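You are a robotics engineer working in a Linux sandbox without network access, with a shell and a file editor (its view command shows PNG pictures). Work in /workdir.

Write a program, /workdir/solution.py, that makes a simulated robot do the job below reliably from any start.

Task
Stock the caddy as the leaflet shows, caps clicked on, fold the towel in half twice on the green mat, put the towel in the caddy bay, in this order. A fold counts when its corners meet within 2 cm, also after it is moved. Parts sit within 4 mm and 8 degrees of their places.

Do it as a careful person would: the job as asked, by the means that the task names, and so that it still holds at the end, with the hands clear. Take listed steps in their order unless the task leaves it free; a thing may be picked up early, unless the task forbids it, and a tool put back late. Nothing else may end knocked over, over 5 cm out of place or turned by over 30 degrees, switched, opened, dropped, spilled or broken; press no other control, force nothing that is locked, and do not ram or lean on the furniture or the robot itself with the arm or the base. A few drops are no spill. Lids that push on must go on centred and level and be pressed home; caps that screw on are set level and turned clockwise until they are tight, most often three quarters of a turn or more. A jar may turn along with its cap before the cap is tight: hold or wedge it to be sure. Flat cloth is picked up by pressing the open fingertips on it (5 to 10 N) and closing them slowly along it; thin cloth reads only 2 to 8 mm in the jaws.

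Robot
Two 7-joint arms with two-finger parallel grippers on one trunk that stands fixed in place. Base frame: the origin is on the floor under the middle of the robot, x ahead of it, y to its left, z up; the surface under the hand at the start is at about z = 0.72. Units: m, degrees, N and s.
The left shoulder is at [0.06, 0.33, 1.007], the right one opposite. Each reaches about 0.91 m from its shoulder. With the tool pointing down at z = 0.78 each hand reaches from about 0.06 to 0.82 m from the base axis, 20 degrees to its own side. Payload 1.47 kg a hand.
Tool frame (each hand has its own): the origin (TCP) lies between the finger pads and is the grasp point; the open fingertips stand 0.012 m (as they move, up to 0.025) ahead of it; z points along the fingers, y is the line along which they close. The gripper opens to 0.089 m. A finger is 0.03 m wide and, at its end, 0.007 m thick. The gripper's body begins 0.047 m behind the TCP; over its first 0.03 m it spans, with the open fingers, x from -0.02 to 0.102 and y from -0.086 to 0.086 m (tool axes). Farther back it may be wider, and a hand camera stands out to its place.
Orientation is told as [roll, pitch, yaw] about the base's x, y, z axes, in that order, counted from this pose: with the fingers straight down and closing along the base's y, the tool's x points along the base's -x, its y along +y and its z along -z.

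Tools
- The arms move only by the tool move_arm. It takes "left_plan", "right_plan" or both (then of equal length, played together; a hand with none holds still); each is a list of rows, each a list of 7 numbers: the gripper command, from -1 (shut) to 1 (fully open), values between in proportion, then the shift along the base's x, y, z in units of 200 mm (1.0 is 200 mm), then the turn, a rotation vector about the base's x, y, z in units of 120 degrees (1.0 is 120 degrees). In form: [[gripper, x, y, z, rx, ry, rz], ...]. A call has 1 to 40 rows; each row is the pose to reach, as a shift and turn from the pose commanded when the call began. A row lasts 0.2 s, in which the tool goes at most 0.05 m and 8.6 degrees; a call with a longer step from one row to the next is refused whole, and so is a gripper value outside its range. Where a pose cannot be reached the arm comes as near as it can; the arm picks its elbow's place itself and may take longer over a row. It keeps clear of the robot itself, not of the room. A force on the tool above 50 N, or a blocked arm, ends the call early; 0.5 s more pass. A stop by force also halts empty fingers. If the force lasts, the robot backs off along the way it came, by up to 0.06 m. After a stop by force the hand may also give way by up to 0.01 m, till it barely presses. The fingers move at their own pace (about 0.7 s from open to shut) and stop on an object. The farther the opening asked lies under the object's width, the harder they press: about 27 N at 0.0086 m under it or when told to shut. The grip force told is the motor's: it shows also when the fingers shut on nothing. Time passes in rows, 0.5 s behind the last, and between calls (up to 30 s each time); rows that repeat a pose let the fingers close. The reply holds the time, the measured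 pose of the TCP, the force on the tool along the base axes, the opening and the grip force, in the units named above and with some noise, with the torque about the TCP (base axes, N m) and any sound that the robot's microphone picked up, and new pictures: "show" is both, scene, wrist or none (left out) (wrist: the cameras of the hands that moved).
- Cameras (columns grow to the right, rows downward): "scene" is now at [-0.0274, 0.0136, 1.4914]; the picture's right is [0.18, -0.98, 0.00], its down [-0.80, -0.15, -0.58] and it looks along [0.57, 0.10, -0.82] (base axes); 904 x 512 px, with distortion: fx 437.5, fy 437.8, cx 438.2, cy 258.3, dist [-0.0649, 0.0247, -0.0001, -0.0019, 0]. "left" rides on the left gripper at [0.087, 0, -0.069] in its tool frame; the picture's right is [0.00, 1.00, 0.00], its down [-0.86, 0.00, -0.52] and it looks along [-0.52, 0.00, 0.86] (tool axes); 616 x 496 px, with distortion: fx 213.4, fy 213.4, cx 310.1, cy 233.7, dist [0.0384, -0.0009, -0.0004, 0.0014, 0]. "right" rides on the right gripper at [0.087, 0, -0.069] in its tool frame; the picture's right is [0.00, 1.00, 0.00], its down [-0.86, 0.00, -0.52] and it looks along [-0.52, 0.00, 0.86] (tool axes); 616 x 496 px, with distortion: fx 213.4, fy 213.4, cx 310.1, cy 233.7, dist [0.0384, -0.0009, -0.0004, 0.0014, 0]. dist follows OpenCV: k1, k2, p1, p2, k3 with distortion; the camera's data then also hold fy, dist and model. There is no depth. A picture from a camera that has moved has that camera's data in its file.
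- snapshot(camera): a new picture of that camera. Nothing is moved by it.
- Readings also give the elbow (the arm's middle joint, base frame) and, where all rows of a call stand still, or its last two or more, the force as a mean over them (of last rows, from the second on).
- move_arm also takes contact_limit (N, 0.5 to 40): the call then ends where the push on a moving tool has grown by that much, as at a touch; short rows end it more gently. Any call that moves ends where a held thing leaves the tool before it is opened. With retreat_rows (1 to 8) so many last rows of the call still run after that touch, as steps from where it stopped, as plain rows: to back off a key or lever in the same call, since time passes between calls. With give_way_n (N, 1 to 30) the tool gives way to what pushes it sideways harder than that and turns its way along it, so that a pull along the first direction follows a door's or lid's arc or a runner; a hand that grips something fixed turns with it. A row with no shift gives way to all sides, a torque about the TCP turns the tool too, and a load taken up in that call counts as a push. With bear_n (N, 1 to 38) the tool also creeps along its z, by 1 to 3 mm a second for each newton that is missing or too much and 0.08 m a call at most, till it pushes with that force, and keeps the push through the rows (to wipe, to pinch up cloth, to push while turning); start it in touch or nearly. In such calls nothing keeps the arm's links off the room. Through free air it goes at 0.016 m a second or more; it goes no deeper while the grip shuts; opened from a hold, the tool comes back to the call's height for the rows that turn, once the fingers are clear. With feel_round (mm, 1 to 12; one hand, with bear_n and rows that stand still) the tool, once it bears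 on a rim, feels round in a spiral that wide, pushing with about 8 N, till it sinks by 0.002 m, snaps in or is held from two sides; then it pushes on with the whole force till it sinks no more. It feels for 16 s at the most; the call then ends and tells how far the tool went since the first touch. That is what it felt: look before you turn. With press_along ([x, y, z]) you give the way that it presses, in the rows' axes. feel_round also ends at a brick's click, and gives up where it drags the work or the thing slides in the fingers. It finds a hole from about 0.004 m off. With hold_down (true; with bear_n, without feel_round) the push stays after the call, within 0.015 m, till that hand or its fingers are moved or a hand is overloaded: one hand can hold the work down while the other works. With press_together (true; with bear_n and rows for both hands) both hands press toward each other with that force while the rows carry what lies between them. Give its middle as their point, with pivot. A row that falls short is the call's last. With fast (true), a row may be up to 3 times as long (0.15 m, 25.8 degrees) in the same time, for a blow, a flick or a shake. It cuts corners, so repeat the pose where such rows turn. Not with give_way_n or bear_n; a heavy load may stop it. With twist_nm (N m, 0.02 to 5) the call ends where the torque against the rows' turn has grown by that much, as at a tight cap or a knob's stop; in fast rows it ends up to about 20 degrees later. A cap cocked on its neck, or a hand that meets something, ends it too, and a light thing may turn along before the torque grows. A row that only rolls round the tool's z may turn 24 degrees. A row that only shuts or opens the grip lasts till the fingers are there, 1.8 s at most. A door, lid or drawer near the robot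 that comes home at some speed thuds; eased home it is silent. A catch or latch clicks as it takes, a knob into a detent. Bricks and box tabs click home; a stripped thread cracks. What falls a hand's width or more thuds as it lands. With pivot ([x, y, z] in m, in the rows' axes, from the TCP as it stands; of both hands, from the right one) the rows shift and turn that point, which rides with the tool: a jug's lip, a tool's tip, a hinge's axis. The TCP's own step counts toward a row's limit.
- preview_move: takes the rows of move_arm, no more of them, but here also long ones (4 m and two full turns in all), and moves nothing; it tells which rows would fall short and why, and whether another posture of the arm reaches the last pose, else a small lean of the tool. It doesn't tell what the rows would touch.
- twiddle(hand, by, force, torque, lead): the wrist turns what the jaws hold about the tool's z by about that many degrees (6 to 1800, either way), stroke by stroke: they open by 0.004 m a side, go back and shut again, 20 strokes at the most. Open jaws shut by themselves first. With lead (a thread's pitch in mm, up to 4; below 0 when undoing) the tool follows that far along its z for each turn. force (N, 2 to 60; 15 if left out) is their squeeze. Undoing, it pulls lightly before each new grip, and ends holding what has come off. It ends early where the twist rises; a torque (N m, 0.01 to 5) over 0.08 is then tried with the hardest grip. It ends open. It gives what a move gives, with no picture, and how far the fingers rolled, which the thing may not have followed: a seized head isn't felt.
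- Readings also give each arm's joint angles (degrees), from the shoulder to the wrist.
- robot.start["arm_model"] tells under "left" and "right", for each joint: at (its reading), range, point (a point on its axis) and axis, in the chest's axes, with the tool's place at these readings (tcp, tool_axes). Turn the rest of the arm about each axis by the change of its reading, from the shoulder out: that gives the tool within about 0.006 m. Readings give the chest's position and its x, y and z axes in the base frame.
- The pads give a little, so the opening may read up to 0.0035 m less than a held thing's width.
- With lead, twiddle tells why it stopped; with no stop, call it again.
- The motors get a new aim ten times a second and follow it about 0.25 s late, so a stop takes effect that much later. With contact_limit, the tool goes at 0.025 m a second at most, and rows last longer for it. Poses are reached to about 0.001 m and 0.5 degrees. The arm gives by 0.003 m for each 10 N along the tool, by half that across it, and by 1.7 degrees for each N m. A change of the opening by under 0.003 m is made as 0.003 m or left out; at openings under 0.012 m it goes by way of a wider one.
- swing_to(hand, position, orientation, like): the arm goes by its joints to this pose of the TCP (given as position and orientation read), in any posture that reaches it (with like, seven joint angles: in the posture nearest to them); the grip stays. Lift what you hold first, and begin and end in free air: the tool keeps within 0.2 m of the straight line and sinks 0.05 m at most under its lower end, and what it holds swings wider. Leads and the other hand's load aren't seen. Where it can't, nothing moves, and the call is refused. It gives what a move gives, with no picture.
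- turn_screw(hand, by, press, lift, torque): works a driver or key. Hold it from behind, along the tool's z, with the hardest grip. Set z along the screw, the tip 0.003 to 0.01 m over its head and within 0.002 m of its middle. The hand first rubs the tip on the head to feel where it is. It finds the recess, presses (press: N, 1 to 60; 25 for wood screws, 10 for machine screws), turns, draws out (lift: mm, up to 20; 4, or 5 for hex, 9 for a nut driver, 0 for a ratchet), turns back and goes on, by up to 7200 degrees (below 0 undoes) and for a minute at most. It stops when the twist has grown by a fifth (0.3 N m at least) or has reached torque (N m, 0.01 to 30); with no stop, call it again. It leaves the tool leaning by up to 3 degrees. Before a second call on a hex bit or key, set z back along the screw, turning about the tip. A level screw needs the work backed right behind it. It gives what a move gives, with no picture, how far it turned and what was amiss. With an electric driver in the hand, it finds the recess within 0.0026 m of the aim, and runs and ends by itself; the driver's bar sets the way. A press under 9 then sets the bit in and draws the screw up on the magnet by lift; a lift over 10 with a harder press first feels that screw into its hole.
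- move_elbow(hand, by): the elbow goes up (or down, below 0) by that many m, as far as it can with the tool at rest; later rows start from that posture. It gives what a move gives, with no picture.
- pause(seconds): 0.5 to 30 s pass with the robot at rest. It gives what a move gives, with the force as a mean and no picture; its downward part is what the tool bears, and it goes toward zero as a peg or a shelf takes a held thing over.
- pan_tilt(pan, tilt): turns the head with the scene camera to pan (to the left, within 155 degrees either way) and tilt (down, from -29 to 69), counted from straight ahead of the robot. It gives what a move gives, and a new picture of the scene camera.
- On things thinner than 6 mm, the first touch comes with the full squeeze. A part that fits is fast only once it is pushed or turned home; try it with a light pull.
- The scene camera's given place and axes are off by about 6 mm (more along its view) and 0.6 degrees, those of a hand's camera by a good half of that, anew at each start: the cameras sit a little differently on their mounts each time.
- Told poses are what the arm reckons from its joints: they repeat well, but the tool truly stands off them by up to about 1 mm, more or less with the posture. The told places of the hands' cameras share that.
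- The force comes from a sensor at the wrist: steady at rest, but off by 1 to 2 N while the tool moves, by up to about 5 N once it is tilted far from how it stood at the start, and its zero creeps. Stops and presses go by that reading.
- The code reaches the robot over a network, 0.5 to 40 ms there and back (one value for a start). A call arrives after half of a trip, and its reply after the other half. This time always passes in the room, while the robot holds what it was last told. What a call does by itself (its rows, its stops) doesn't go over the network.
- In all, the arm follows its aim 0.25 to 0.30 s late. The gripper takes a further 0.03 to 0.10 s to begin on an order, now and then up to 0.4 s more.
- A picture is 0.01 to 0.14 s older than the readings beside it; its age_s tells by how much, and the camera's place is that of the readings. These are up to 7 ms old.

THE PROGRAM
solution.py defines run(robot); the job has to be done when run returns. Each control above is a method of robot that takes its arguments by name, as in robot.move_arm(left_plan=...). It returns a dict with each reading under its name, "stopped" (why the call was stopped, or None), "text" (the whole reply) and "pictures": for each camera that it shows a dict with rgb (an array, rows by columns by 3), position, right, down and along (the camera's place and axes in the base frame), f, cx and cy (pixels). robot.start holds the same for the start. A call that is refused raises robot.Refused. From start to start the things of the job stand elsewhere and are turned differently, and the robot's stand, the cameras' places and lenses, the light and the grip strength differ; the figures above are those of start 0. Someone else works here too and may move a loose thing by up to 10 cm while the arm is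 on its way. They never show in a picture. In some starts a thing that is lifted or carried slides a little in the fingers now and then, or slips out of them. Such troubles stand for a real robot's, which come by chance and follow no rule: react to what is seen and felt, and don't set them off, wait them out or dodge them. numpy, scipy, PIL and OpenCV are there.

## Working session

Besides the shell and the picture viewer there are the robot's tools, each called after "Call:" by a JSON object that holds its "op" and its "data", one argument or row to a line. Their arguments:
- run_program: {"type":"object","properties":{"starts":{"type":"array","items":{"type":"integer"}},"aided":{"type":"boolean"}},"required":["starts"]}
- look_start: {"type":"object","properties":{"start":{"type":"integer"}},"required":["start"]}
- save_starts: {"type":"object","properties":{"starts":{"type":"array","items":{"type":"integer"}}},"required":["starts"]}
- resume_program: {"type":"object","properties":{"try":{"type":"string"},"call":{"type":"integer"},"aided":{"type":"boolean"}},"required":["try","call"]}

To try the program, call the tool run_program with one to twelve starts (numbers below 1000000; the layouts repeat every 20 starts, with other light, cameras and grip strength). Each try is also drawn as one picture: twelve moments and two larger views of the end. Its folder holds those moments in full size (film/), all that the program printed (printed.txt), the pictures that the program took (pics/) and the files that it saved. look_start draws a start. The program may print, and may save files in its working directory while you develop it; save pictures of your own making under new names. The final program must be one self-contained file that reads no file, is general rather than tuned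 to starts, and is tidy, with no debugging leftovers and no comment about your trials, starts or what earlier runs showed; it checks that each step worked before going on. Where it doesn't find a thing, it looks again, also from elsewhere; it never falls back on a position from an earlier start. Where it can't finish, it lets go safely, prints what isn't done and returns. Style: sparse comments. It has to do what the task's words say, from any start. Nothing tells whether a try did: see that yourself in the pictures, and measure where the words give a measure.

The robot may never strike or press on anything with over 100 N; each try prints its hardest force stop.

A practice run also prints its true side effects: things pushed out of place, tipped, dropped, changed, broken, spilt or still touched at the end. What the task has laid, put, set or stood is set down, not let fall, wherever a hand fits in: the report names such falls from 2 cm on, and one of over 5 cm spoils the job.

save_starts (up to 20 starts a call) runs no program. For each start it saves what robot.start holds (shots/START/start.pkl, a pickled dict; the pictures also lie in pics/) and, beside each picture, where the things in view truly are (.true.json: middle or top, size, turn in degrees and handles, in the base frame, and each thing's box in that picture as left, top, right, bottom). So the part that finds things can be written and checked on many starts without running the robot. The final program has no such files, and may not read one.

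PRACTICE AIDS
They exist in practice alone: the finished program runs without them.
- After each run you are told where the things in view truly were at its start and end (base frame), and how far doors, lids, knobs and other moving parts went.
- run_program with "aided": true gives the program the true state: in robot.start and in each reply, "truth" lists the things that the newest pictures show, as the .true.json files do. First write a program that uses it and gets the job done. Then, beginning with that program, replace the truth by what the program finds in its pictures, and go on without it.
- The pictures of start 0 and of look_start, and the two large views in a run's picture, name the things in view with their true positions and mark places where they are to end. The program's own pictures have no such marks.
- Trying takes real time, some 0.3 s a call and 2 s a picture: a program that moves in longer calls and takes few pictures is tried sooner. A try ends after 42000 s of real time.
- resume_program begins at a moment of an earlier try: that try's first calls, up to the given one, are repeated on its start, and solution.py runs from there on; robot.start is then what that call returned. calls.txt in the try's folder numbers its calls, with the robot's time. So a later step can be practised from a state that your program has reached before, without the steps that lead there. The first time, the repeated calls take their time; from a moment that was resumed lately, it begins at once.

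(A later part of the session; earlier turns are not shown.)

```bash
cd /workdir && cat src/70_stock.py
```

```text
# ---------------------------------------------------------------- stocking the caddy

ORDER = ('pot', 'can', 'lid', 'red cap', 'green bottle', 'blue bottle', 'green cap', 'blue cap', 'remover', 'brush', 'swab tube')
# Each cap with the part that it goes on, and the height of its rim on that part when home.
CAPS = {'lid': ('pot', 0.0705), 'red cap': ('can', 0.14), 'green cap': ('green bottle', 0.0825), 'blue cap': ('blue bottle', 0.0825)}
PICK_PLAY, PLACE_PLAY, CLEAR, SQUEEZE = 0.005, 0.003, 0.014, 0.009
HAND = 'right'


class Stocker:
    def __init__(self, arms, hands):
        self.arms, self.hands, self.chain = arms, hands, arms.chain[HAND]
        self.caddy, self.bodies, self.placed, self.snaps = None, {}, set(), 0
        self.blocked, self.misfits, self.doubted = set(), [], {}

    def others(self, name):
        return [body for other, body in self.bodies.items() if other != name]

    def look(self, camera=HAND):
        return paint(self.arms.look(camera), level_grid(self.caddy.xy - [0.05, 0], (0.25, 0.22), 0.005, TABLE))

    def within_reach(self, pos, rot):
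        joints = self.chain.posture(pos, rot)
        return joints is not None and abs(joints[6]) < 150 and joints[3] < 163

    def go(self, way):
        return self.arms.play({HAND: way + way[-1:]})

    def rise(self, z):
        pos, rot = self.arms.aim[HAND]
        return self.arms.line(HAND, *self.hands.eased(HAND, at(pos, max(z, pos[2])), rot))

    def visit(self, xy, z, nose):
        way = self.rise(z)
        self.go(way + self.arms.line(HAND, *self.hands.pose(HAND, at(xy, z), nose, 0), FULL, start=way[-1]))
        return self.look()

    def spots(self, centre, half, cell=0.005):
        spots = level_grid(centre, half, cell, 0).reshape(-1, 3)[:, :2]
        spots = spots[spots[:, 0] < self.caddy.xy[0] + 0.2]
        return lifted(spots, self.caddy.ground(spots))

    def survey(self):
        """Find the caddy, and learn from its holes how the hand's camera is mounted."""
        arms = self.arms
        for _ in range(3):
            self.hands.park(HAND)
            self.caddy, match = spot_caddy(arms.look('scene'), (0.65, -0.15), (0.3, 0.45), range(0, 360, 4))
            plate = self.caddy.world(PLATE)
            if match < 0.6 or not self.hands.enter(HAND, at(plate - [0.1, 0], 0.98), -90):
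                arms.robot.pan_tilt(pan=heading(plate), tilt=55)
                continue
            views = [self.visit(plate + shift, z, nose) for shift, z, nose in (
                ((-0.03, 0), 0.91, -90), ((-0.03, 0), 0.84, -90), ((-0.07, 0), 0.91, -45), ((-0.07, 0.0), 0.91, 20),
                ((-0.03, 0), 0.91, 90), ((-0.03, -0.02), 0.84, 90), ((-0.03, 0), 0.91, 90))]
            caddy, match = spot_caddy(views[0], plate, 0.04, self.caddy.yaw + np.arange(-4, 5))
            caddy, fix, share = fit_caddy(views, caddy, list(HOLES), True)
            log('caddy', caddy.xy.round(4), round(caddy.yaw, 2), match, share, fix.round(4).tolist(), arms.reply['time_s'])
            if share > 0.25:
                self.caddy, arms.fix[HAND] = caddy, fix
                return
        raise Failed('the caddy was not found')

    def follow_caddy(self):
        """Look at the empty holes again, in case the caddy has shifted with all that stands in it."""
        plate, old = self.caddy.world(PLATE), self.caddy
        views = [self.visit(plate - [0.05, 0], 0.95, nose) for nose in (-90, 0, 90)]
        empty = [name for name in HOLES if name not in self.placed]
        caddy, _, share = fit_caddy(views, old, empty) if empty else (old, None, 0)
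        log('caddy again', (1000 * (caddy.world(PLATE) - plate)).round(1), round(caddy.yaw - old.yaw, 2), share)
        if share > 0.2 and np.linalg.norm(caddy.world(PLATE) - plate) > 0.0015:
            self.caddy = caddy
            for name in self.placed:
                self.bodies[name] = Body(name, at(caddy.world(old.local(self.bodies[name].foot[:2])), self.bodies[name].foot[2]))

    def find_parts(self):
        """Find all that is still to be placed, standing in front of the caddy or fallen anywhere."""
        centre = self.caddy.xy
        views = [self.visit(centre + shift, 0.93, nose) for shift, nose in (
            ((-0.22, -0.17), 45), ((-0.27, -0.02), 0), ((-0.22, 0.13), -45))]
        before, self.bodies = self.bodies, {name: self.bodies[name] for name in self.placed}
        spots, doubtful = self.spots(centre - [0.15, 0], (0.3, 0.35)), []
        for name in SHAPES:
            if name not in self.placed:
                body, fit = find_part(views, name, spots[spots[:, 2] == TABLE], self.others(name))
                if fit < 1:
                    other, better = self.best_pose(views, name, spots)
                    if fit < 0.7 or better > fit + 0.15 * (np.linalg.norm(other.middle - body.middle) > 0.05):
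                        body, fit = other, better
                    log(' found', name, body and off(body), body and body.axis.round(1), round(fit, 2))
                if fit > 0.7:
                    self.bodies[name] = body = body.like(before.get(name, body))
                    doubtful += [body] if fit < 0.85 or not body.upright else []
        for body in doubtful:
            if not self.inspect(body):
                del self.bodies[body.name]

    def best_pose(self, views, name, spots):
        holes = [at(self.caddy.hole(hole), CADDY_FLOOR) for hole in HOLES if HOLES[hole][2] > SHAPES[name].radius]
        body, fit = max(find_part(views, name, np.vstack([spots, *holes]), self.others(name)),
                        find_part(views, name, spots, self.others(name), lying=True), key=lambda found: found[1])
        if body and abs(body.axis[2]) < 0.15:
            axis, middle = unit(at(body.axis, 0)), at(body.middle, self.caddy.ground(body.middle[:2]) + body.shape.radius)
            if abs(middle[2] - body.middle[2]) < 0.005:
                body = Body(name, middle - axis * body.shape.height / 2, axis)
        return body, fit

    def search(self, name):
        """Look all over the table for a part, from the head and from the hand, and then closely at the likeliest places."""
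        centre = self.caddy.xy
        spots = self.spots(centre + [-0.12, 0.15], (0.32, 0.55), 0.007)
        views = [self.visit(centre + shift, 0.98, nose) for shift, nose in (((-0.08, -0.1), 0), ((-0.2, 0.2), 0))]
        self.hands.park(HAND)
        guesses = [self.best_pose([view], name, spots) for view in (*views, self.look('scene'))]
        self.hands.enter(HAND, at(centre - [0.2, 0], 1.0), 0)
        for guess, fit in sorted(guesses, key=lambda found: -found[1]):
            log(' guess', name, guess and off(guess), round(fit, 2))
            if fit > 0.45 and self.inspect(guess):
                return
        raise Failed(f'the {name} was not found')

    def inspect(self, guess):
        """Look at a part from two sides; True if it is there."""
        name, xy = guess.name, guess.middle[:2]
        outward = heading(xy - self.chain.shoulder[:2])
        views = [self.visit(xy - 0.03 * toward(outward), 0.93, outward + turn) for turn in (-80, 0, 80)]
        body, fit = self.best_pose(views, name, self.spots(xy, 0.06, 0.004))
        log(' inspected', name, body and off(body), body and body.axis.round(2), round(fit, 2))
        there = fit > (0.8 if body and body.middle[1] > self.caddy.xy[1] + 0.21 else 0.68)
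        if there:
            self.bodies[name] = body.like(guess)
        return there

    def seat(self, name):
        if name in CAPS:
            return Body(name, self.bodies[CAPS[name][0]].point(CAPS[name][1]))
        return Body(name, at(self.caddy.hole(name), CADDY_FLOOR))

    def clear_of_all(self, pose):
        return min((apart(pose, other) for other in self.others(pose.name)), default=1)

    def stopovers(self, body):
        """Poses on a part's way to standing upright, on the most open spots in front of the caddy or in its bay."""
        name, shape = body.name, body.shape
        areas = [self.spots(self.caddy.xy + [-0.225, y], 0.025, 0.025) for y in (-0.14, -0.02, 0.1, 0.22)]
        standing = [max((Body(name, spot) for spot in area), key=self.clear_of_all) for area in areas]
        standing = sorted([*standing, Body(name, at(self.caddy.world(BAY), CADDY_FLOOR))], key=self.clear_of_all, reverse=True)
        standing = [pose for pose in standing if self.clear_of_all(pose) > 0.015]
        yield from standing
        for angle, stand in itertools.product((180, -135, 135, -90, 90, 0), standing):
            axis = at(toward(angle), 0)
            pose = Body(name, stand.foot - axis * shape.height / 2 + shape.radius * UP, axis)
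            if self.clear_of_all(pose) > 0.015 and self.plan(body, pose) and self.plan(pose, stand):
                yield pose
        if body.axis[2] < -0.9:
            yield from (Body(name, stand.point(shape.height), -UP) for stand in standing)

    def route(self, name):
        """The next move on a part's way to its seat, as (part, goal, plan) or None; it may be to clear a neighbour away."""
        body = self.bodies[name]
        near = [other for other in self.others(name) if other.name not in self.placed and apart(body, other) < 0.05]
        moves = itertools.chain([(body, self.seat(name))] * body.upright,
                                ((part, goal) for part in [body, *near] for goal in self.stopovers(part)))
        for part, goal in moves:
            plan = np.linalg.norm(goal.foot - part.foot) + np.linalg.norm(goal.axis - part.axis) > 0.02 and self.plan(part, goal)
            if plan:
                return part, goal, plan
        return None

    def ceiling(self, name, start, end):
        """The height at which the hand clears what stands about its way."""
        run = end[:2] - start[:2]
        tops = [CADDY_TOP + 0.02]
        for body in self.others(name):
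            share = np.clip((body.middle[:2] - start[:2]) @ run / max(run @ run, 1e-9), 0, 1)
            if np.linalg.norm(start[:2] + share * run - body.middle[:2]) < 0.14:
                tops.append(body.top)
        return max(tops) + 0.02

    def skyline(self, name, xy):
        """The height of the highest thing at or close to each of some places."""
        heights = np.where((np.abs(self.caddy.local(xy)) < CADDY_HALF + CLEAR).all(-1), CADDY_TOP, TABLE)
        for body in self.others(name):
            heights = np.maximum(heights, body.top * (body_distance(lifted(xy, body.middle[2]), body) < CLEAR))
        return heights

    def carry_way(self, grip, start, end):
        """Rows that take a held part from one pose of the hand to another, no higher than it has to go."""
        line = self.arms.line
        way = [(*start, grip.width - SQUEEZE)]
        across = way + line(HAND, *end, step=0.02, start=way[0])
        own = np.vstack([*hand_points(grip.width), grip.points()])
        points = np.array([at(pos, 0) + own @ tool_axes(rot).T for pos, rot, _ in across])
        needs = ndimage.maximum_filter1d((self.skyline(grip.name, points[..., :2]) + CLEAR - points[..., 2]).max(1), 3)
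        needs[[0, -1]] = np.maximum(needs[[0, -1]], [start[0][2], end[0][2]])
        heights = np.minimum(np.maximum.accumulate(needs), np.maximum.accumulate(needs[::-1])[::-1])
        for (pos, rot, _), z in zip(across, heights):
            way += line(HAND, at(pos, z), rot, step=0.03, start=way[-1])
        return way[1:] + line(HAND, *end, step=0.03, start=way[-1])

    def plan(self, body, goal):
        """The grip and the two spins that leave the hand most room at a part and at its goal, or None."""
        name, others = body.name, self.others(body.name)
        if body.upright and goal.upright:
            kinds = [(pitch, 0.012) for pitch in (0, 15, 30, 45, 55, -15, -30)]
        else:
            kinds = [(pitch, depth) for pitch in (45, 58, -30, -38, 90, 70, -70, -90, -125, -135, 145)
                     for depth in (0.01, 0.003, -0.003) if depth > 0 or abs(toward(pitch)[0]) > 0.5]
        spins, lasts, options = spins_on(body), spins_on(goal), []
        for pitch, depth in kinds:
            for rank, low in enumerate(GRIPS[name]):
                grip = Grip(name, pitch, low, depth)
                pick, place = (np.minimum(grip.rooms(pose, play, others, self.caddy), 0.011)
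                               for pose, play in ((body, PICK_PLAY), (goal, PLACE_PLAY)))
                merit = (np.minimum.outer(pick, place) + 0.2 * np.add.outer(pick, place) - 5e-5 * abs(pitch) + 0.3 * depth
                         - 0.0015 * rank - 8e-6 * (np.abs(np.subtract.outer(spins, lasts)) + np.abs(lasts + 170)))
                options += [(merit[i, j], grip, spins[i], lasts[j]) for i in np.flatnonzero(pick > 0.002)
                            for j in np.flatnonzero(place > 0.002) if (name, spins[i] % 180 // 30) not in self.blocked]
        feasible = functools.cache(lambda grip, pose, spin: all(self.within_reach(*grip.pose(pose, spin, rise)) for rise in (0, 0.07)))
        ranked = (option[1:] for option in sorted(options, key=lambda option: -option[0]))
        ranked = (option for option in ranked if feasible(option[0], goal, option[2]) and feasible(option[0], body, option[1]))
        for grip, spin, last in itertools.islice(ranked, 150):
            if all(self.within_reach(*row[:2]) for row in self.carry_way(grip, grip.pose(body, spin), grip.pose(goal, last))[::2]):
                return grip, spin, last
        return None

    def reach_for(self, pos, rot, gap):
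        """Bring the empty hand over everything to a pose."""
        arms = self.arms
        high = self.ceiling(None, arms.aim[HAND][0], pos) + 0.03
        way = self.rise(high)
        if np.abs(np.array(arms.reply[HAND + '_joint angles'])[[0, 2]]).max() > 100:
            self.go(way + arms.line(HAND, *self.hands.pose(HAND, at(self.caddy.xy - [0.16, 0], 1.0), 0, 0), start=way[-1]))
            self.hands.enter(HAND, at(self.caddy.xy - [0.18, 0], 1.0), 0)
            way = arms.line(HAND)
        way += arms.line(HAND, *self.hands.eased(HAND, at(pos, max(high, pos[2])), rot), gap, start=way[-1])
        self.go(way + arms.line(HAND, pos, rot, start=way[-1]))
        if np.linalg.norm(arms.pose(HAND)[0] - pos) > 0.004:
            raise Missed('the hand did not get there')

    def confirm(self, body, reach):
        """The part as the hand's camera sees it now, within reach of where it was."""
        view, others = self.look(), self.others(body.name)
        if not body.upright:
            seen, quality = edge_fit([view], body, others, level_grid((0, 0), reach / 2, 0.0005, 0).reshape(-1, 3))
        else:
            seen, quality = settle([view], body, others, reach)
        like = likeness([view], seen, others)[0]
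        log('  seen', off(seen), round(quality, 2), round(like, 2), self.arms.reply['time_s'])
        found_again = np.linalg.norm(self.doubted.get(body.name, 0) - body.foot) < 0.005
        if not found_again and (quality < 0.22 or like < 0.2 and body.upright):
            self.doubted[body.name] = body.foot
            raise Missed(f'the {body.name} is not where it was')
        return seen if quality >= 0.22 else body

    def pick(self, body, grip, spin):
        arms = self.arms
        pos, rot = grip.pose(body, spin)
        rise = body.top + 0.045 - pos[2]
        self.reach_for(pos + rise * UP, rot, grip.width + 2 * PICK_PLAY)
        for reach in (0.01, 0.005, 0.005):
            last, body = body, self.confirm(body, reach)
            if reach < 0.01 and np.linalg.norm(body.foot - last.foot) < 0.002:
                break
            arms.move(HAND, *grip.pose(body, spin, rise))
        self.bodies[body.name] = body
        pos, rot = grip.pose(body, spin)
        if not arms.move(HAND, pos, rot, step=0.02, contact_limit=3) and arms.pose(HAND)[0][2] > pos[2] + 0.003:
            self.misfits.append((body.name, spin % 180 // 30))
            self.blocked = {fit for fit in self.misfits[-4:] if self.misfits.count(fit) > 1}
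            raise Missed(f'the fingers touched something on the way to the {body.name}')
        arms.move(HAND, gap=grip.width - SQUEEZE)
        if abs(arms.opening(HAND) - grip.width) > 0.005:
            arms.move(HAND, gap=grip.width + 2 * PICK_PLAY)
            raise Missed(f'the fingers did not get the {body.name}')

    def carry(self, grip, goal, spin, rise):
        arms = self.arms
        arrived = self.go(self.carry_way(grip, arms.aim[HAND], grip.pose(goal, spin, rise)))
        if arms.opening(HAND) < grip.width - 0.005:
            raise Missed(f'the {grip.name} slipped out')
        return arrived

    def lower(self, grip, goal, spin, limit):
        """Lower a held part until it rests; returns how far over its goal it stopped."""
        self.arms.move(HAND, *grip.pose(goal, spin, -0.008), step=0.004, contact_limit=limit)
        return self.shortfall(grip, goal)

    def shortfall(self, grip, goal):
        if self.arms.opening(HAND) < grip.width - 0.005:
            raise Missed(f'the {grip.name} slipped out')
        log('   foot over goal', (1000 * (grip.body(*self.arms.pose(HAND)).foot - goal.foot)).round(1))
        return grip.body(*self.arms.pose(HAND)).foot[2] - goal.foot[2]

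    def let_go(self, grip, goal):
        arms = self.arms
        self.bodies[goal.name] = goal
        arms.move(HAND, gap=grip.width + 2 * PLACE_PLAY)
        self.go(arms.line(HAND, at(arms.aim[HAND][0], goal.top + 0.045), step=0.02))

    def set_down(self, grip, goal, spin):
        self.carry(grip, goal, spin, 0.02)
        self.lower(grip, goal, spin, 4)
        self.let_go(grip, goal)

    def push(self, limit):
        """Push straight down, harder and harder, until something snaps or the force reaches the limit."""
        arms = self.arms
        start, snaps = arms.pose(HAND)[0], arms.snaps
        for _ in range(18):
            pos, force = arms.pose(HAND)[0], arms.force(HAND)[2]
            if arms.snaps > snaps or force > limit - 1 or start[2] - pos[2] > 0.02:
                break
            if not arms.move(HAND, arms.aim[HAND][0] + at(start - pos, -np.clip(0.0005 * (limit - force), 0.001, 0.005)), count=2):
                break
        log('    pushed', (1000 * (arms.pose(HAND)[0] - start)).round(1), arms.force(HAND), arms.snaps - snaps)

    def touch(self, point, yaws, bodies):
        """Set the shut fingertips on a point from above, in one of the given yaws; returns the pose."""
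        points, now = np.vstack(hand_points(0)), split(self.arms.aim[HAND][1])[1]
        rots = [(attitude(yaw, pitch), pitch) for pitch in (0, 10, 20, 30, 45) for yaw in sorted(yaws, key=lambda yaw: abs(wrap(yaw - now)))]
        poses = [(point - tool_axes(rot) @ [-0.015 * (pitch > 0), 0, finger_reach(0)], rot) for rot, pitch in rots]
        for least, (pos, rot) in itertools.product((0.01, 0.001), poses):
            if (room_for(pos + points @ tool_axes(rot).T, bodies, self.caddy) > least
                    and all(self.within_reach(pos + rise * UP, rot) for rise in (-0.03, 0.02))):
                self.reach_for(pos + 0.015 * UP, rot, 0)
                self.arms.move(HAND, pos - 0.01 * UP, step=0.004, contact_limit=3)
                return pos
        raise Failed('there is no room for the fingers')

    def press(self, cap):
        pos = self.touch(cap.point(cap.shape.height), SPINS, [body for body in self.others(cap.name) if body.name != CAPS[cap.name][0]])
        self.push(47)
        self.arms.move(HAND, pos + 0.02 * UP, step=0.02)

    def roll_clear(self, body):
        """Roll a lying part a little toward its more open side."""
        if abs(body.axis[2]) > 0.5:
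            raise Failed(f'there is no room to take the {body.name}')
        others, side = self.others(body.name), unit(np.cross(body.axis, UP))
        way = max(side, -side, key=lambda way: room_for(body.middle + 0.035 * way[None], others, self.caddy))
        pos = self.touch(at(body.middle + 0.004 * way, body.middle[2] + body.shape.radius), [heading(way), heading(-way)], others)
        self.go(self.arms.line(HAND, self.arms.aim[HAND][0] + 0.02 * way, step=0.004))
        self.arms.move(HAND, pos + 0.02 * (way + UP), step=0.01)

    def insert(self, grip, seat, spin):
        """Put a held part into its hole or a held cap on its part; False if it is still in the hand."""
        arms, name = self.arms, seat.name
        self.carry(grip, seat, spin, (self.bodies[CAPS[name][0]].top if name in CAPS else CADDY_TOP) - seat.foot[2] + 0.012)
        play = 0.009 if name in CAPS else 0.018
        if self.lower(grip, seat, spin, 8) > play and name in self.misfits:
            arms.play({HAND: [(*arms.aim[HAND], arms.gap[HAND])] * 3}, bear_n=10, feel_round=4, press_along=[0, 0, -1])
            brief(arms, HAND, '   felt')
        if self.shortfall(grip, seat) > play:
            return False
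        self.let_go(grip, seat)
        return True

    def advance(self, name):
        """Take a part to its seat, or to a pose from which that will be possible; True once it is seated."""
        move = self.route(name)
        if not move:
            log('ROLL', name)
            self.roll_clear(self.bodies[name])
            return self.review(self.bodies[name])
        body, goal, (grip, spin, last) = move
        log('plan', body.name, 'pitch', round(grip.pitch), 'foot', grip.foot.round(3), spin, last, goal.foot.round(3), goal.axis.round(1))
        self.pick(body, grip, spin)
        if not np.allclose(goal.foot, self.seat(name).foot):
            self.set_down(grip, goal, last)
            return self.review(goal)
        self.snaps = self.arms.snaps
        if not self.insert(grip, goal, last):
            self.set_down(grip, self.bodies[name], spin)
            self.misfits.append(name)
            if name in CAPS and self.misfits.count(name) % 2 == 0:
                self.bodies[name] = self.bodies[name].upended()
            raise Missed(f'the {name} did not go in')
        return True

    def review(self, body):
        if not self.inspect(body):
            raise Missed(f'the {body.name} did not stay where it was put')
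        return False

    def click_on(self, name):
        for _ in range(4):
            try:
                if self.arms.snaps == self.snaps:
                    self.press(self.bodies[name])
            except Missed as reason:
                print(f'Trying again: {reason}.')
        if self.arms.snaps == self.snaps:
            raise Failed(f'the {name} did not click on')

    def place(self, name):
        for _ in range(16):
            try:
                if name not in self.bodies:
                    self.search(name)
                if self.advance(name):
                    self.placed.add(name)
                    return self.click_on(name) if name in CAPS else None
            except Missed as reason:
                print(f'Looking again: {reason}.')
                log('MISSED', reason)
                self.go(self.rise(0.96))
                if name in self.misfits:
                    self.follow_caddy()
                self.find_parts()
        raise Failed(f'the {name} could not be put in its place')

    def missing(self):
        """The parts that are not seen in their seats."""
        plate = self.caddy.world(PLATE)
        views = [self.visit(plate - [0.03, 0], 0.96, nose) for nose in (-90, 0, 90)]
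        likes = {name: max(likeness([view], self.bodies[name], self.others(name))[0] for view in views) for name in ORDER}
        log('SEATS', {name: round(float(like), 2) for name, like in likes.items()})
        # The pot is all but hidden under its lid, and the brush shows little more than its bristles.
        return [name for name in ORDER if name != 'pot' and likes[name] < (0.1 if name == 'brush' else 0.3)]

    def stock(self):
        self.survey()
        for _ in range(3):
            self.find_parts()
            for name in ORDER:
                if name not in self.placed:
                    self.place(name)
            missing = self.missing()
            if not missing:
                return
            self.placed -= set(missing)
        raise Failed(f'the {missing[0]} did not stay in its place')
```

```bash
cd /workdir && cat src/50_cloth.py && sed -n 95,187p src/40_mat.py && cat dev/lib.py
```

```text
# ---------------------------------------------------------------- fingertip moves

TIP = 0.025
FINGER = 0.015


def gentle(poses):
    return all(np.linalg.norm(b[0] - a[0]) < 0.048 and (b[1] * a[1].inv()).magnitude() < math.radians(8.2)
               for a, b in zip(poses, poses[1:]))


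class Hands:
    """Moves of the fingertips. A stance is (tip, nose, pitch, roll): the compass direction of the hand's camera
    side, how far the fingers point that way, and how far to the left of it. The hands lean further where their
    reach needs it."""

    def __init__(self, arms):
        self.arms = arms
        self.bearing, self.parked = {}, set()

    def tip(self, hand):
        pos, rot = self.arms.aim[hand]
        return pos - rot.apply(UP) * TIP

    def pose(self, hand, tip, nose, pitch, roll=0):
        rot = lean(roll, nose + 90) * attitude(nose + 180, pitch)
        return self.eased(hand, tip + rot.apply(UP) * TIP, rot)

    def eased(self, hand, pos, rot):
        tip = pos - rot.apply(UP) * TIP
        home, axis = self.arms.chain[hand].shoulder - tip, rot.apply(UP)
        far = np.linalg.norm(home)
        least, most = np.arccos(np.clip((far ** 2 + 0.27 ** 2 - np.array([0.3, 0.695]) ** 2) / (2 * far * 0.27), -1, 0.97))
        angle = math.acos(axis @ home / far)
        rot = Rot.from_rotvec(unit(np.cross(home, axis)) * (np.clip(angle, least, most) - angle)) * rot
        return tip + rot.apply(UP) * TIP, rot

    def enter(self, hand, tip, nose, pitch=0):
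        arrived = self.arms.swing(hand, *self.pose(hand, np.array(tip, float), nose, pitch))
        if arrived:
            self.bearing[hand] = (nose, pitch, 0)
            self.parked.discard(hand)
        return arrived

    def park(self, hand):
        if hand not in self.parked and self.enter(hand, [0.3, SIDES[hand] * 0.55, 1.03], 0):
            self.parked.add(hand)
        return hand in self.parked

    def go(self, ways, step=0.04, gap=None, **options):
        """Follow ways {hand: [stance, ...]} of equal length together; a stance may be cut short."""
        arms = self.arms
        rows = {h: [(*arms.aim[h], None)] for h in ways}
        last = {h: (self.tip(h), *self.bearing[h]) for h in ways}
        for goals in zip(*ways.values()):
            goals = {h: (np.array(goal[0], float), *goal[1:], *last[h][len(goal):]) for h, goal in zip(ways, goals)}
            least = max(math.ceil(np.linalg.norm(goals[h][0] - last[h][0]) / step - 1e-6) for h in ways) or 1
            for count in range(least, least + 60):
                legs = {h: [self.pose(h, *(a + (b - a) * t for a, b in zip(last[h], goals[h])))
                            for t in np.arange(1, count + 1) / count] for h in ways}
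                if all(gentle(legs[h]) and gentle([self.pose(h, *last[h]), legs[h][0]]) for h in ways):
                    break
            for h in ways:
                if not gentle([rows[h][-1], legs[h][0]]):
                    legs[h] = arms.line(h, *legs[h][0], start=rows[h][-1]) + legs[h][1:]
                rows[h] += [(*leg[:2], arms.gap[h] if gap is None else gap) for leg in legs[h]]
            last = goals
        self.bearing.update({h: last[h][1:] for h in ways})
        return arms.play({h: rows[h][1:] for h in ways}, **options)
    return Outline(grid[largest_patch(ndimage.binary_opening(mask))][:, :2], cell, view.pos - z * UP)


class Outline:
    """The points of a level that the towel covers, as seen from eye (with its height over that level)."""

    def __init__(self, points, cell, eye):
        if len(points) * cell ** 2 < 2e-4:
            raise Missed('the towel is not where it was')
        self.points, self.cell, self.eye = points, cell, eye
        self.area = len(points) * cell ** 2

    def near(self, point, radius):
        return self.points[np.linalg.norm(self.points - point, axis=1) < radius]

    def angle(self, tip):
        """The angle that the cloth fills round a point."""
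        return 360 * len(self.near(tip, 0.04)) * self.cell ** 2 / (math.pi * 0.04 ** 2)

    def tip(self, inward):
        """The outermost point against a compass direction, and the direction in which the cloth lies from it."""
        points = self.points
        for _ in range(2):
            depth = points @ toward(inward)
            tip = points[depth < depth.min() + 0.004].mean(0)
            tip += toward(inward) * (depth.min() - tip @ toward(inward))
            points = self.near(tip, 0.045)
            inward += np.clip(wrap(heading(points.mean(0) - tip) - inward), -20, 20) if len(points) else 0
        return tip, inward

    def corner(self, outward, window):
        """The corner of the box round the last stretch of cloth toward a compass direction."""
        axes = turn2(outward - 45)
        coords = self.points @ axes
        return axes @ coords[(coords > coords[coords.sum(1).argmax()] - window).all(1)].max(0)

    def quad(self, axis, thick):
        """The figure of four straight edges that fits a towel so thick, lying roughly along a compass direction."""
        axis += (cv2.minAreaRect(self.points.astype(np.float32))[2] - axis + 45) % 90 - 45
        lines = []
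        for normal in (axis + turn for turn in (0, 90, 180, 270)):
            out, along = (self.points @ turn2(normal)).T
            bins = np.linspace(*(along.min() + np.ptp(along) * np.array([0.12, 0.88])), 13)
            rim = [out[(along >= a) & (along < b)].max(initial=out.min()) for a, b in zip(bins, bins[1:])]
            slope, offset = stats.siegelslopes(rim, (bins[1:] + bins[:-1]) / 2)
            offset -= thick * max(0, offset + slope * bins[6] - self.eye[:2] @ toward(normal)) / self.eye[2]
            lines.append((*(toward(normal) - np.clip(slope, -0.5, 0.5) * toward(normal + 90)),
                          offset + (slope - np.clip(slope, -0.5, 0.5)) * bins[6]))
        return Quad(np.array([np.linalg.solve(both[:, :2], both[:, 2]) for both in np.stack([lines, np.roll(lines, -1, 0)], 1)]), self)


class Quad:
    """Corners in the order front left, back left, back right, front right; the front is along the axis."""

    def __init__(self, corners, outline):
        self.corners, self.outline = corners, outline
        self.sides = np.linalg.norm(corners - np.roll(corners, -1, 0), axis=1)
        self.front, self.back = corners[[0, 3]], corners[[1, 2]]
        self.axis = heading(self.front.mean(0) - self.back.mean(0))

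    def fits(self, lengths, widths, most_skew=0.035, most_gap=0.025):
        """Whether it is a rectangle with its sides in these ranges, filled to its corners."""
        skew = np.ptp(np.linalg.norm(self.corners[:2] - self.corners[2:], axis=1))
        gaps = [np.linalg.norm(self.outline.points - corner, axis=1).min() for corner in self.corners]
        filled = self.outline.area / max(cv2.contourArea(self.corners.astype(np.float32)), 1e-6)
        log('   quad', self.corners.round(3).tolist(), 'sides', self.sides.round(3), 'skew %.3f' % skew, 'gaps', np.round(gaps, 3), 'filled %.3f' % filled)
        return (all(low < side < high for side, (low, high) in zip(self.sides, (lengths, widths) * 2))
                and skew < most_skew and max(gaps) < most_gap and abs(filled - 1.02) < 0.08)


def seam(view, centre, direction):
    """How plainly an edge that lies on more cloth runs in about a compass direction near a point."""
    grey, yellow, best = np.log(view.rgb[..., :2].astype(np.float32).mean(2) + 6), yellow_map(view), 0.0
    for angle in direction + np.arange(-18, 19, 2):
        grid = lifted(centre + level_grid((0, 0), 0.11, 0.0015, 0)[..., :2] @ turn2(angle).T, MAT + 0.003)
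        inside = ndimage.minimum_filter(view.sample(yellow, grid) > 0.5, (41, 11), mode='constant')
        shade = ndimage.uniform_filter1d(view.sample(grey, grid), 41, axis=0)
        best = max(best, (np.minimum(np.roll(shade, 2, 1), np.roll(shade, -2, 1)) - shade)[inside].max(initial=0))
    return best


def top_corner(view, corner, outward, least):
    """The top layer's corner, given the outline's; its edges throw thin shadows, of at least some contrast, on the layers below."""
    grey, yellow = np.log(view.rgb[..., :2].astype(np.float32).mean(2) + 6), yellow_map(view)
    depths, runs, slopes = np.arange(-0.012, 0.046, 0.0005), np.linspace(-0.016, 0.016, 45), np.linspace(-0.3, 0.3, 31)
    across, top = (depths[:, None] + slopes[:, None, None] * runs)[..., None], corner.copy()
    for turn in (-45, 45):
        grid = lifted(corner - across * toward(outward + turn) - (0.028 + runs[:, None]) * toward(outward - turn), MAT + 0.004)
        shade, inside = view.sample(grey, grid), ndimage.minimum_filter1d(view.sample(yellow, grid) > 0.5, 7, axis=1)
        steps = (np.tanh(10 * (np.roll(shade, -2, 1) - np.roll(shade, 1, 1))) * inside).mean(2)[:, :-2]
        seams = np.argwhere((steps == ndimage.maximum_filter(steps, (2 * len(slopes), 9))) & (steps > least))
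        top -= max([0, *(depths[j] - 0.024 * slopes[i] for i, j in seams)]) * toward(outward + turn)
    return top
import glob,pickle,json,sys,os,time,re
for _f in sorted(glob.glob('/workdir/src/[0-8]*.py')): exec(compile(open(_f).read(),_f,'exec'))
def save(n,im): cv2.imwrite('/workdir/tmp/'+n+'.png',np.ascontiguousarray(im[...,::-1]) if im.ndim==3 else im)
def tile(ims,cols):
    H=max(i.shape[0] for i in ims);W=max(i.shape[1] for i in ims)
    ims=[cv2.copyMakeBorder(i,0,H-i.shape[0],0,W-i.shape[1],0) for i in ims]
    while len(ims)%cols: ims.append(ims[0]*0)
    return np.vstack([np.hstack(ims[k:k+cols]) for k in range(0,len(ims),cols)])
def load(path):
    p=json.load(open(path[:-4]+'.json')); p['rgb']=cv2.imread(path)[...,::-1].copy(); return p
def runs(prefix): return sorted(glob.glob(f'/workdir/runs/{prefix}_start*'),key=lambda d:int(d.split('start')[-1]))
NAMES={'air duster can':'can','wipes pot':'pot','blue spray bottle':'blue bottle','green spray bottle':'green bottle','swab tube':'swab tube','keyboard brush':'brush','label remover bottle':'remover','blue spray cap':'blue cap','green spray cap':'green cap','red spray cap':'red cap','teal pot lid':'lid'}
def shots(d):
    S=pickle.load(open(d+'/shots.pkl','rb')); P=[f for f in sorted(glob.glob(d+'/pics/*.png')) if not os.path.basename(f).startswith('000_')]
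    for s,f in zip(S,P): s['file']=f; s['T']={NAMES.get(n,n):t for n,t in s['truth'].items()}
    return S
def view_of(s): return View(load(s['file']),s['fix'],s['gap'])
def pictures(d):
    """(call, time, camera, file) of each snapshot of a run"""
    calls=[l.split() for l in open(d+'/calls.txt') if l[0].isdigit()]
    fs=sorted((f for f in glob.glob(d+'/pics/*.png') if not os.path.basename(f).startswith('000_')),key=lambda f:int(os.path.basename(f).split('_')[0]))
    snaps=[c for c in calls if c[3]=='snapshot'][-len(fs):]
    return [(int(c[0]),float(c[1]),f.split('_')[-1][:-4],f) for c,f in zip(snaps,fs)]
def events(d):
    E=pickle.load(open(d+'/events.pkl','rb')); S=pickle.load(open(d+'/shots.pkl','rb')); P=pictures(d)[-len(S):]
    for s,p in zip(S,P): s['file']=p[3]; s['call']=p[0]
    return E,S
def ortho(s,c,half,cell,z=MAT+.003,ax=0,text='',dots=True):
    v=view_of(s); c=np.array(c[:2]); g=lifted(c+level_grid((0,0),half,cell,0)[...,:2]@turn2(ax).T,z)[::-1,::-1]
    im=v.sample(v.rgb,g).copy(); t=s['truth'].get('towel')
    def px(q):
        u=(v.on_level(v.project(q),z)[:2]-c)@turn2(ax); return int((half-u[1])/cell),int((half-u[0])/cell)
    if t and dots:
        for q,col in zip(np.array(t['own_corners']),[(255,0,0),(0,0,255),(255,0,255),(0,0,0)]): cv2.circle(im,px(q),2,col,-1)
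    cv2.putText(im,text,(2,12),0,.42,(255,255,255),1); ortho.px=px
    return im
```

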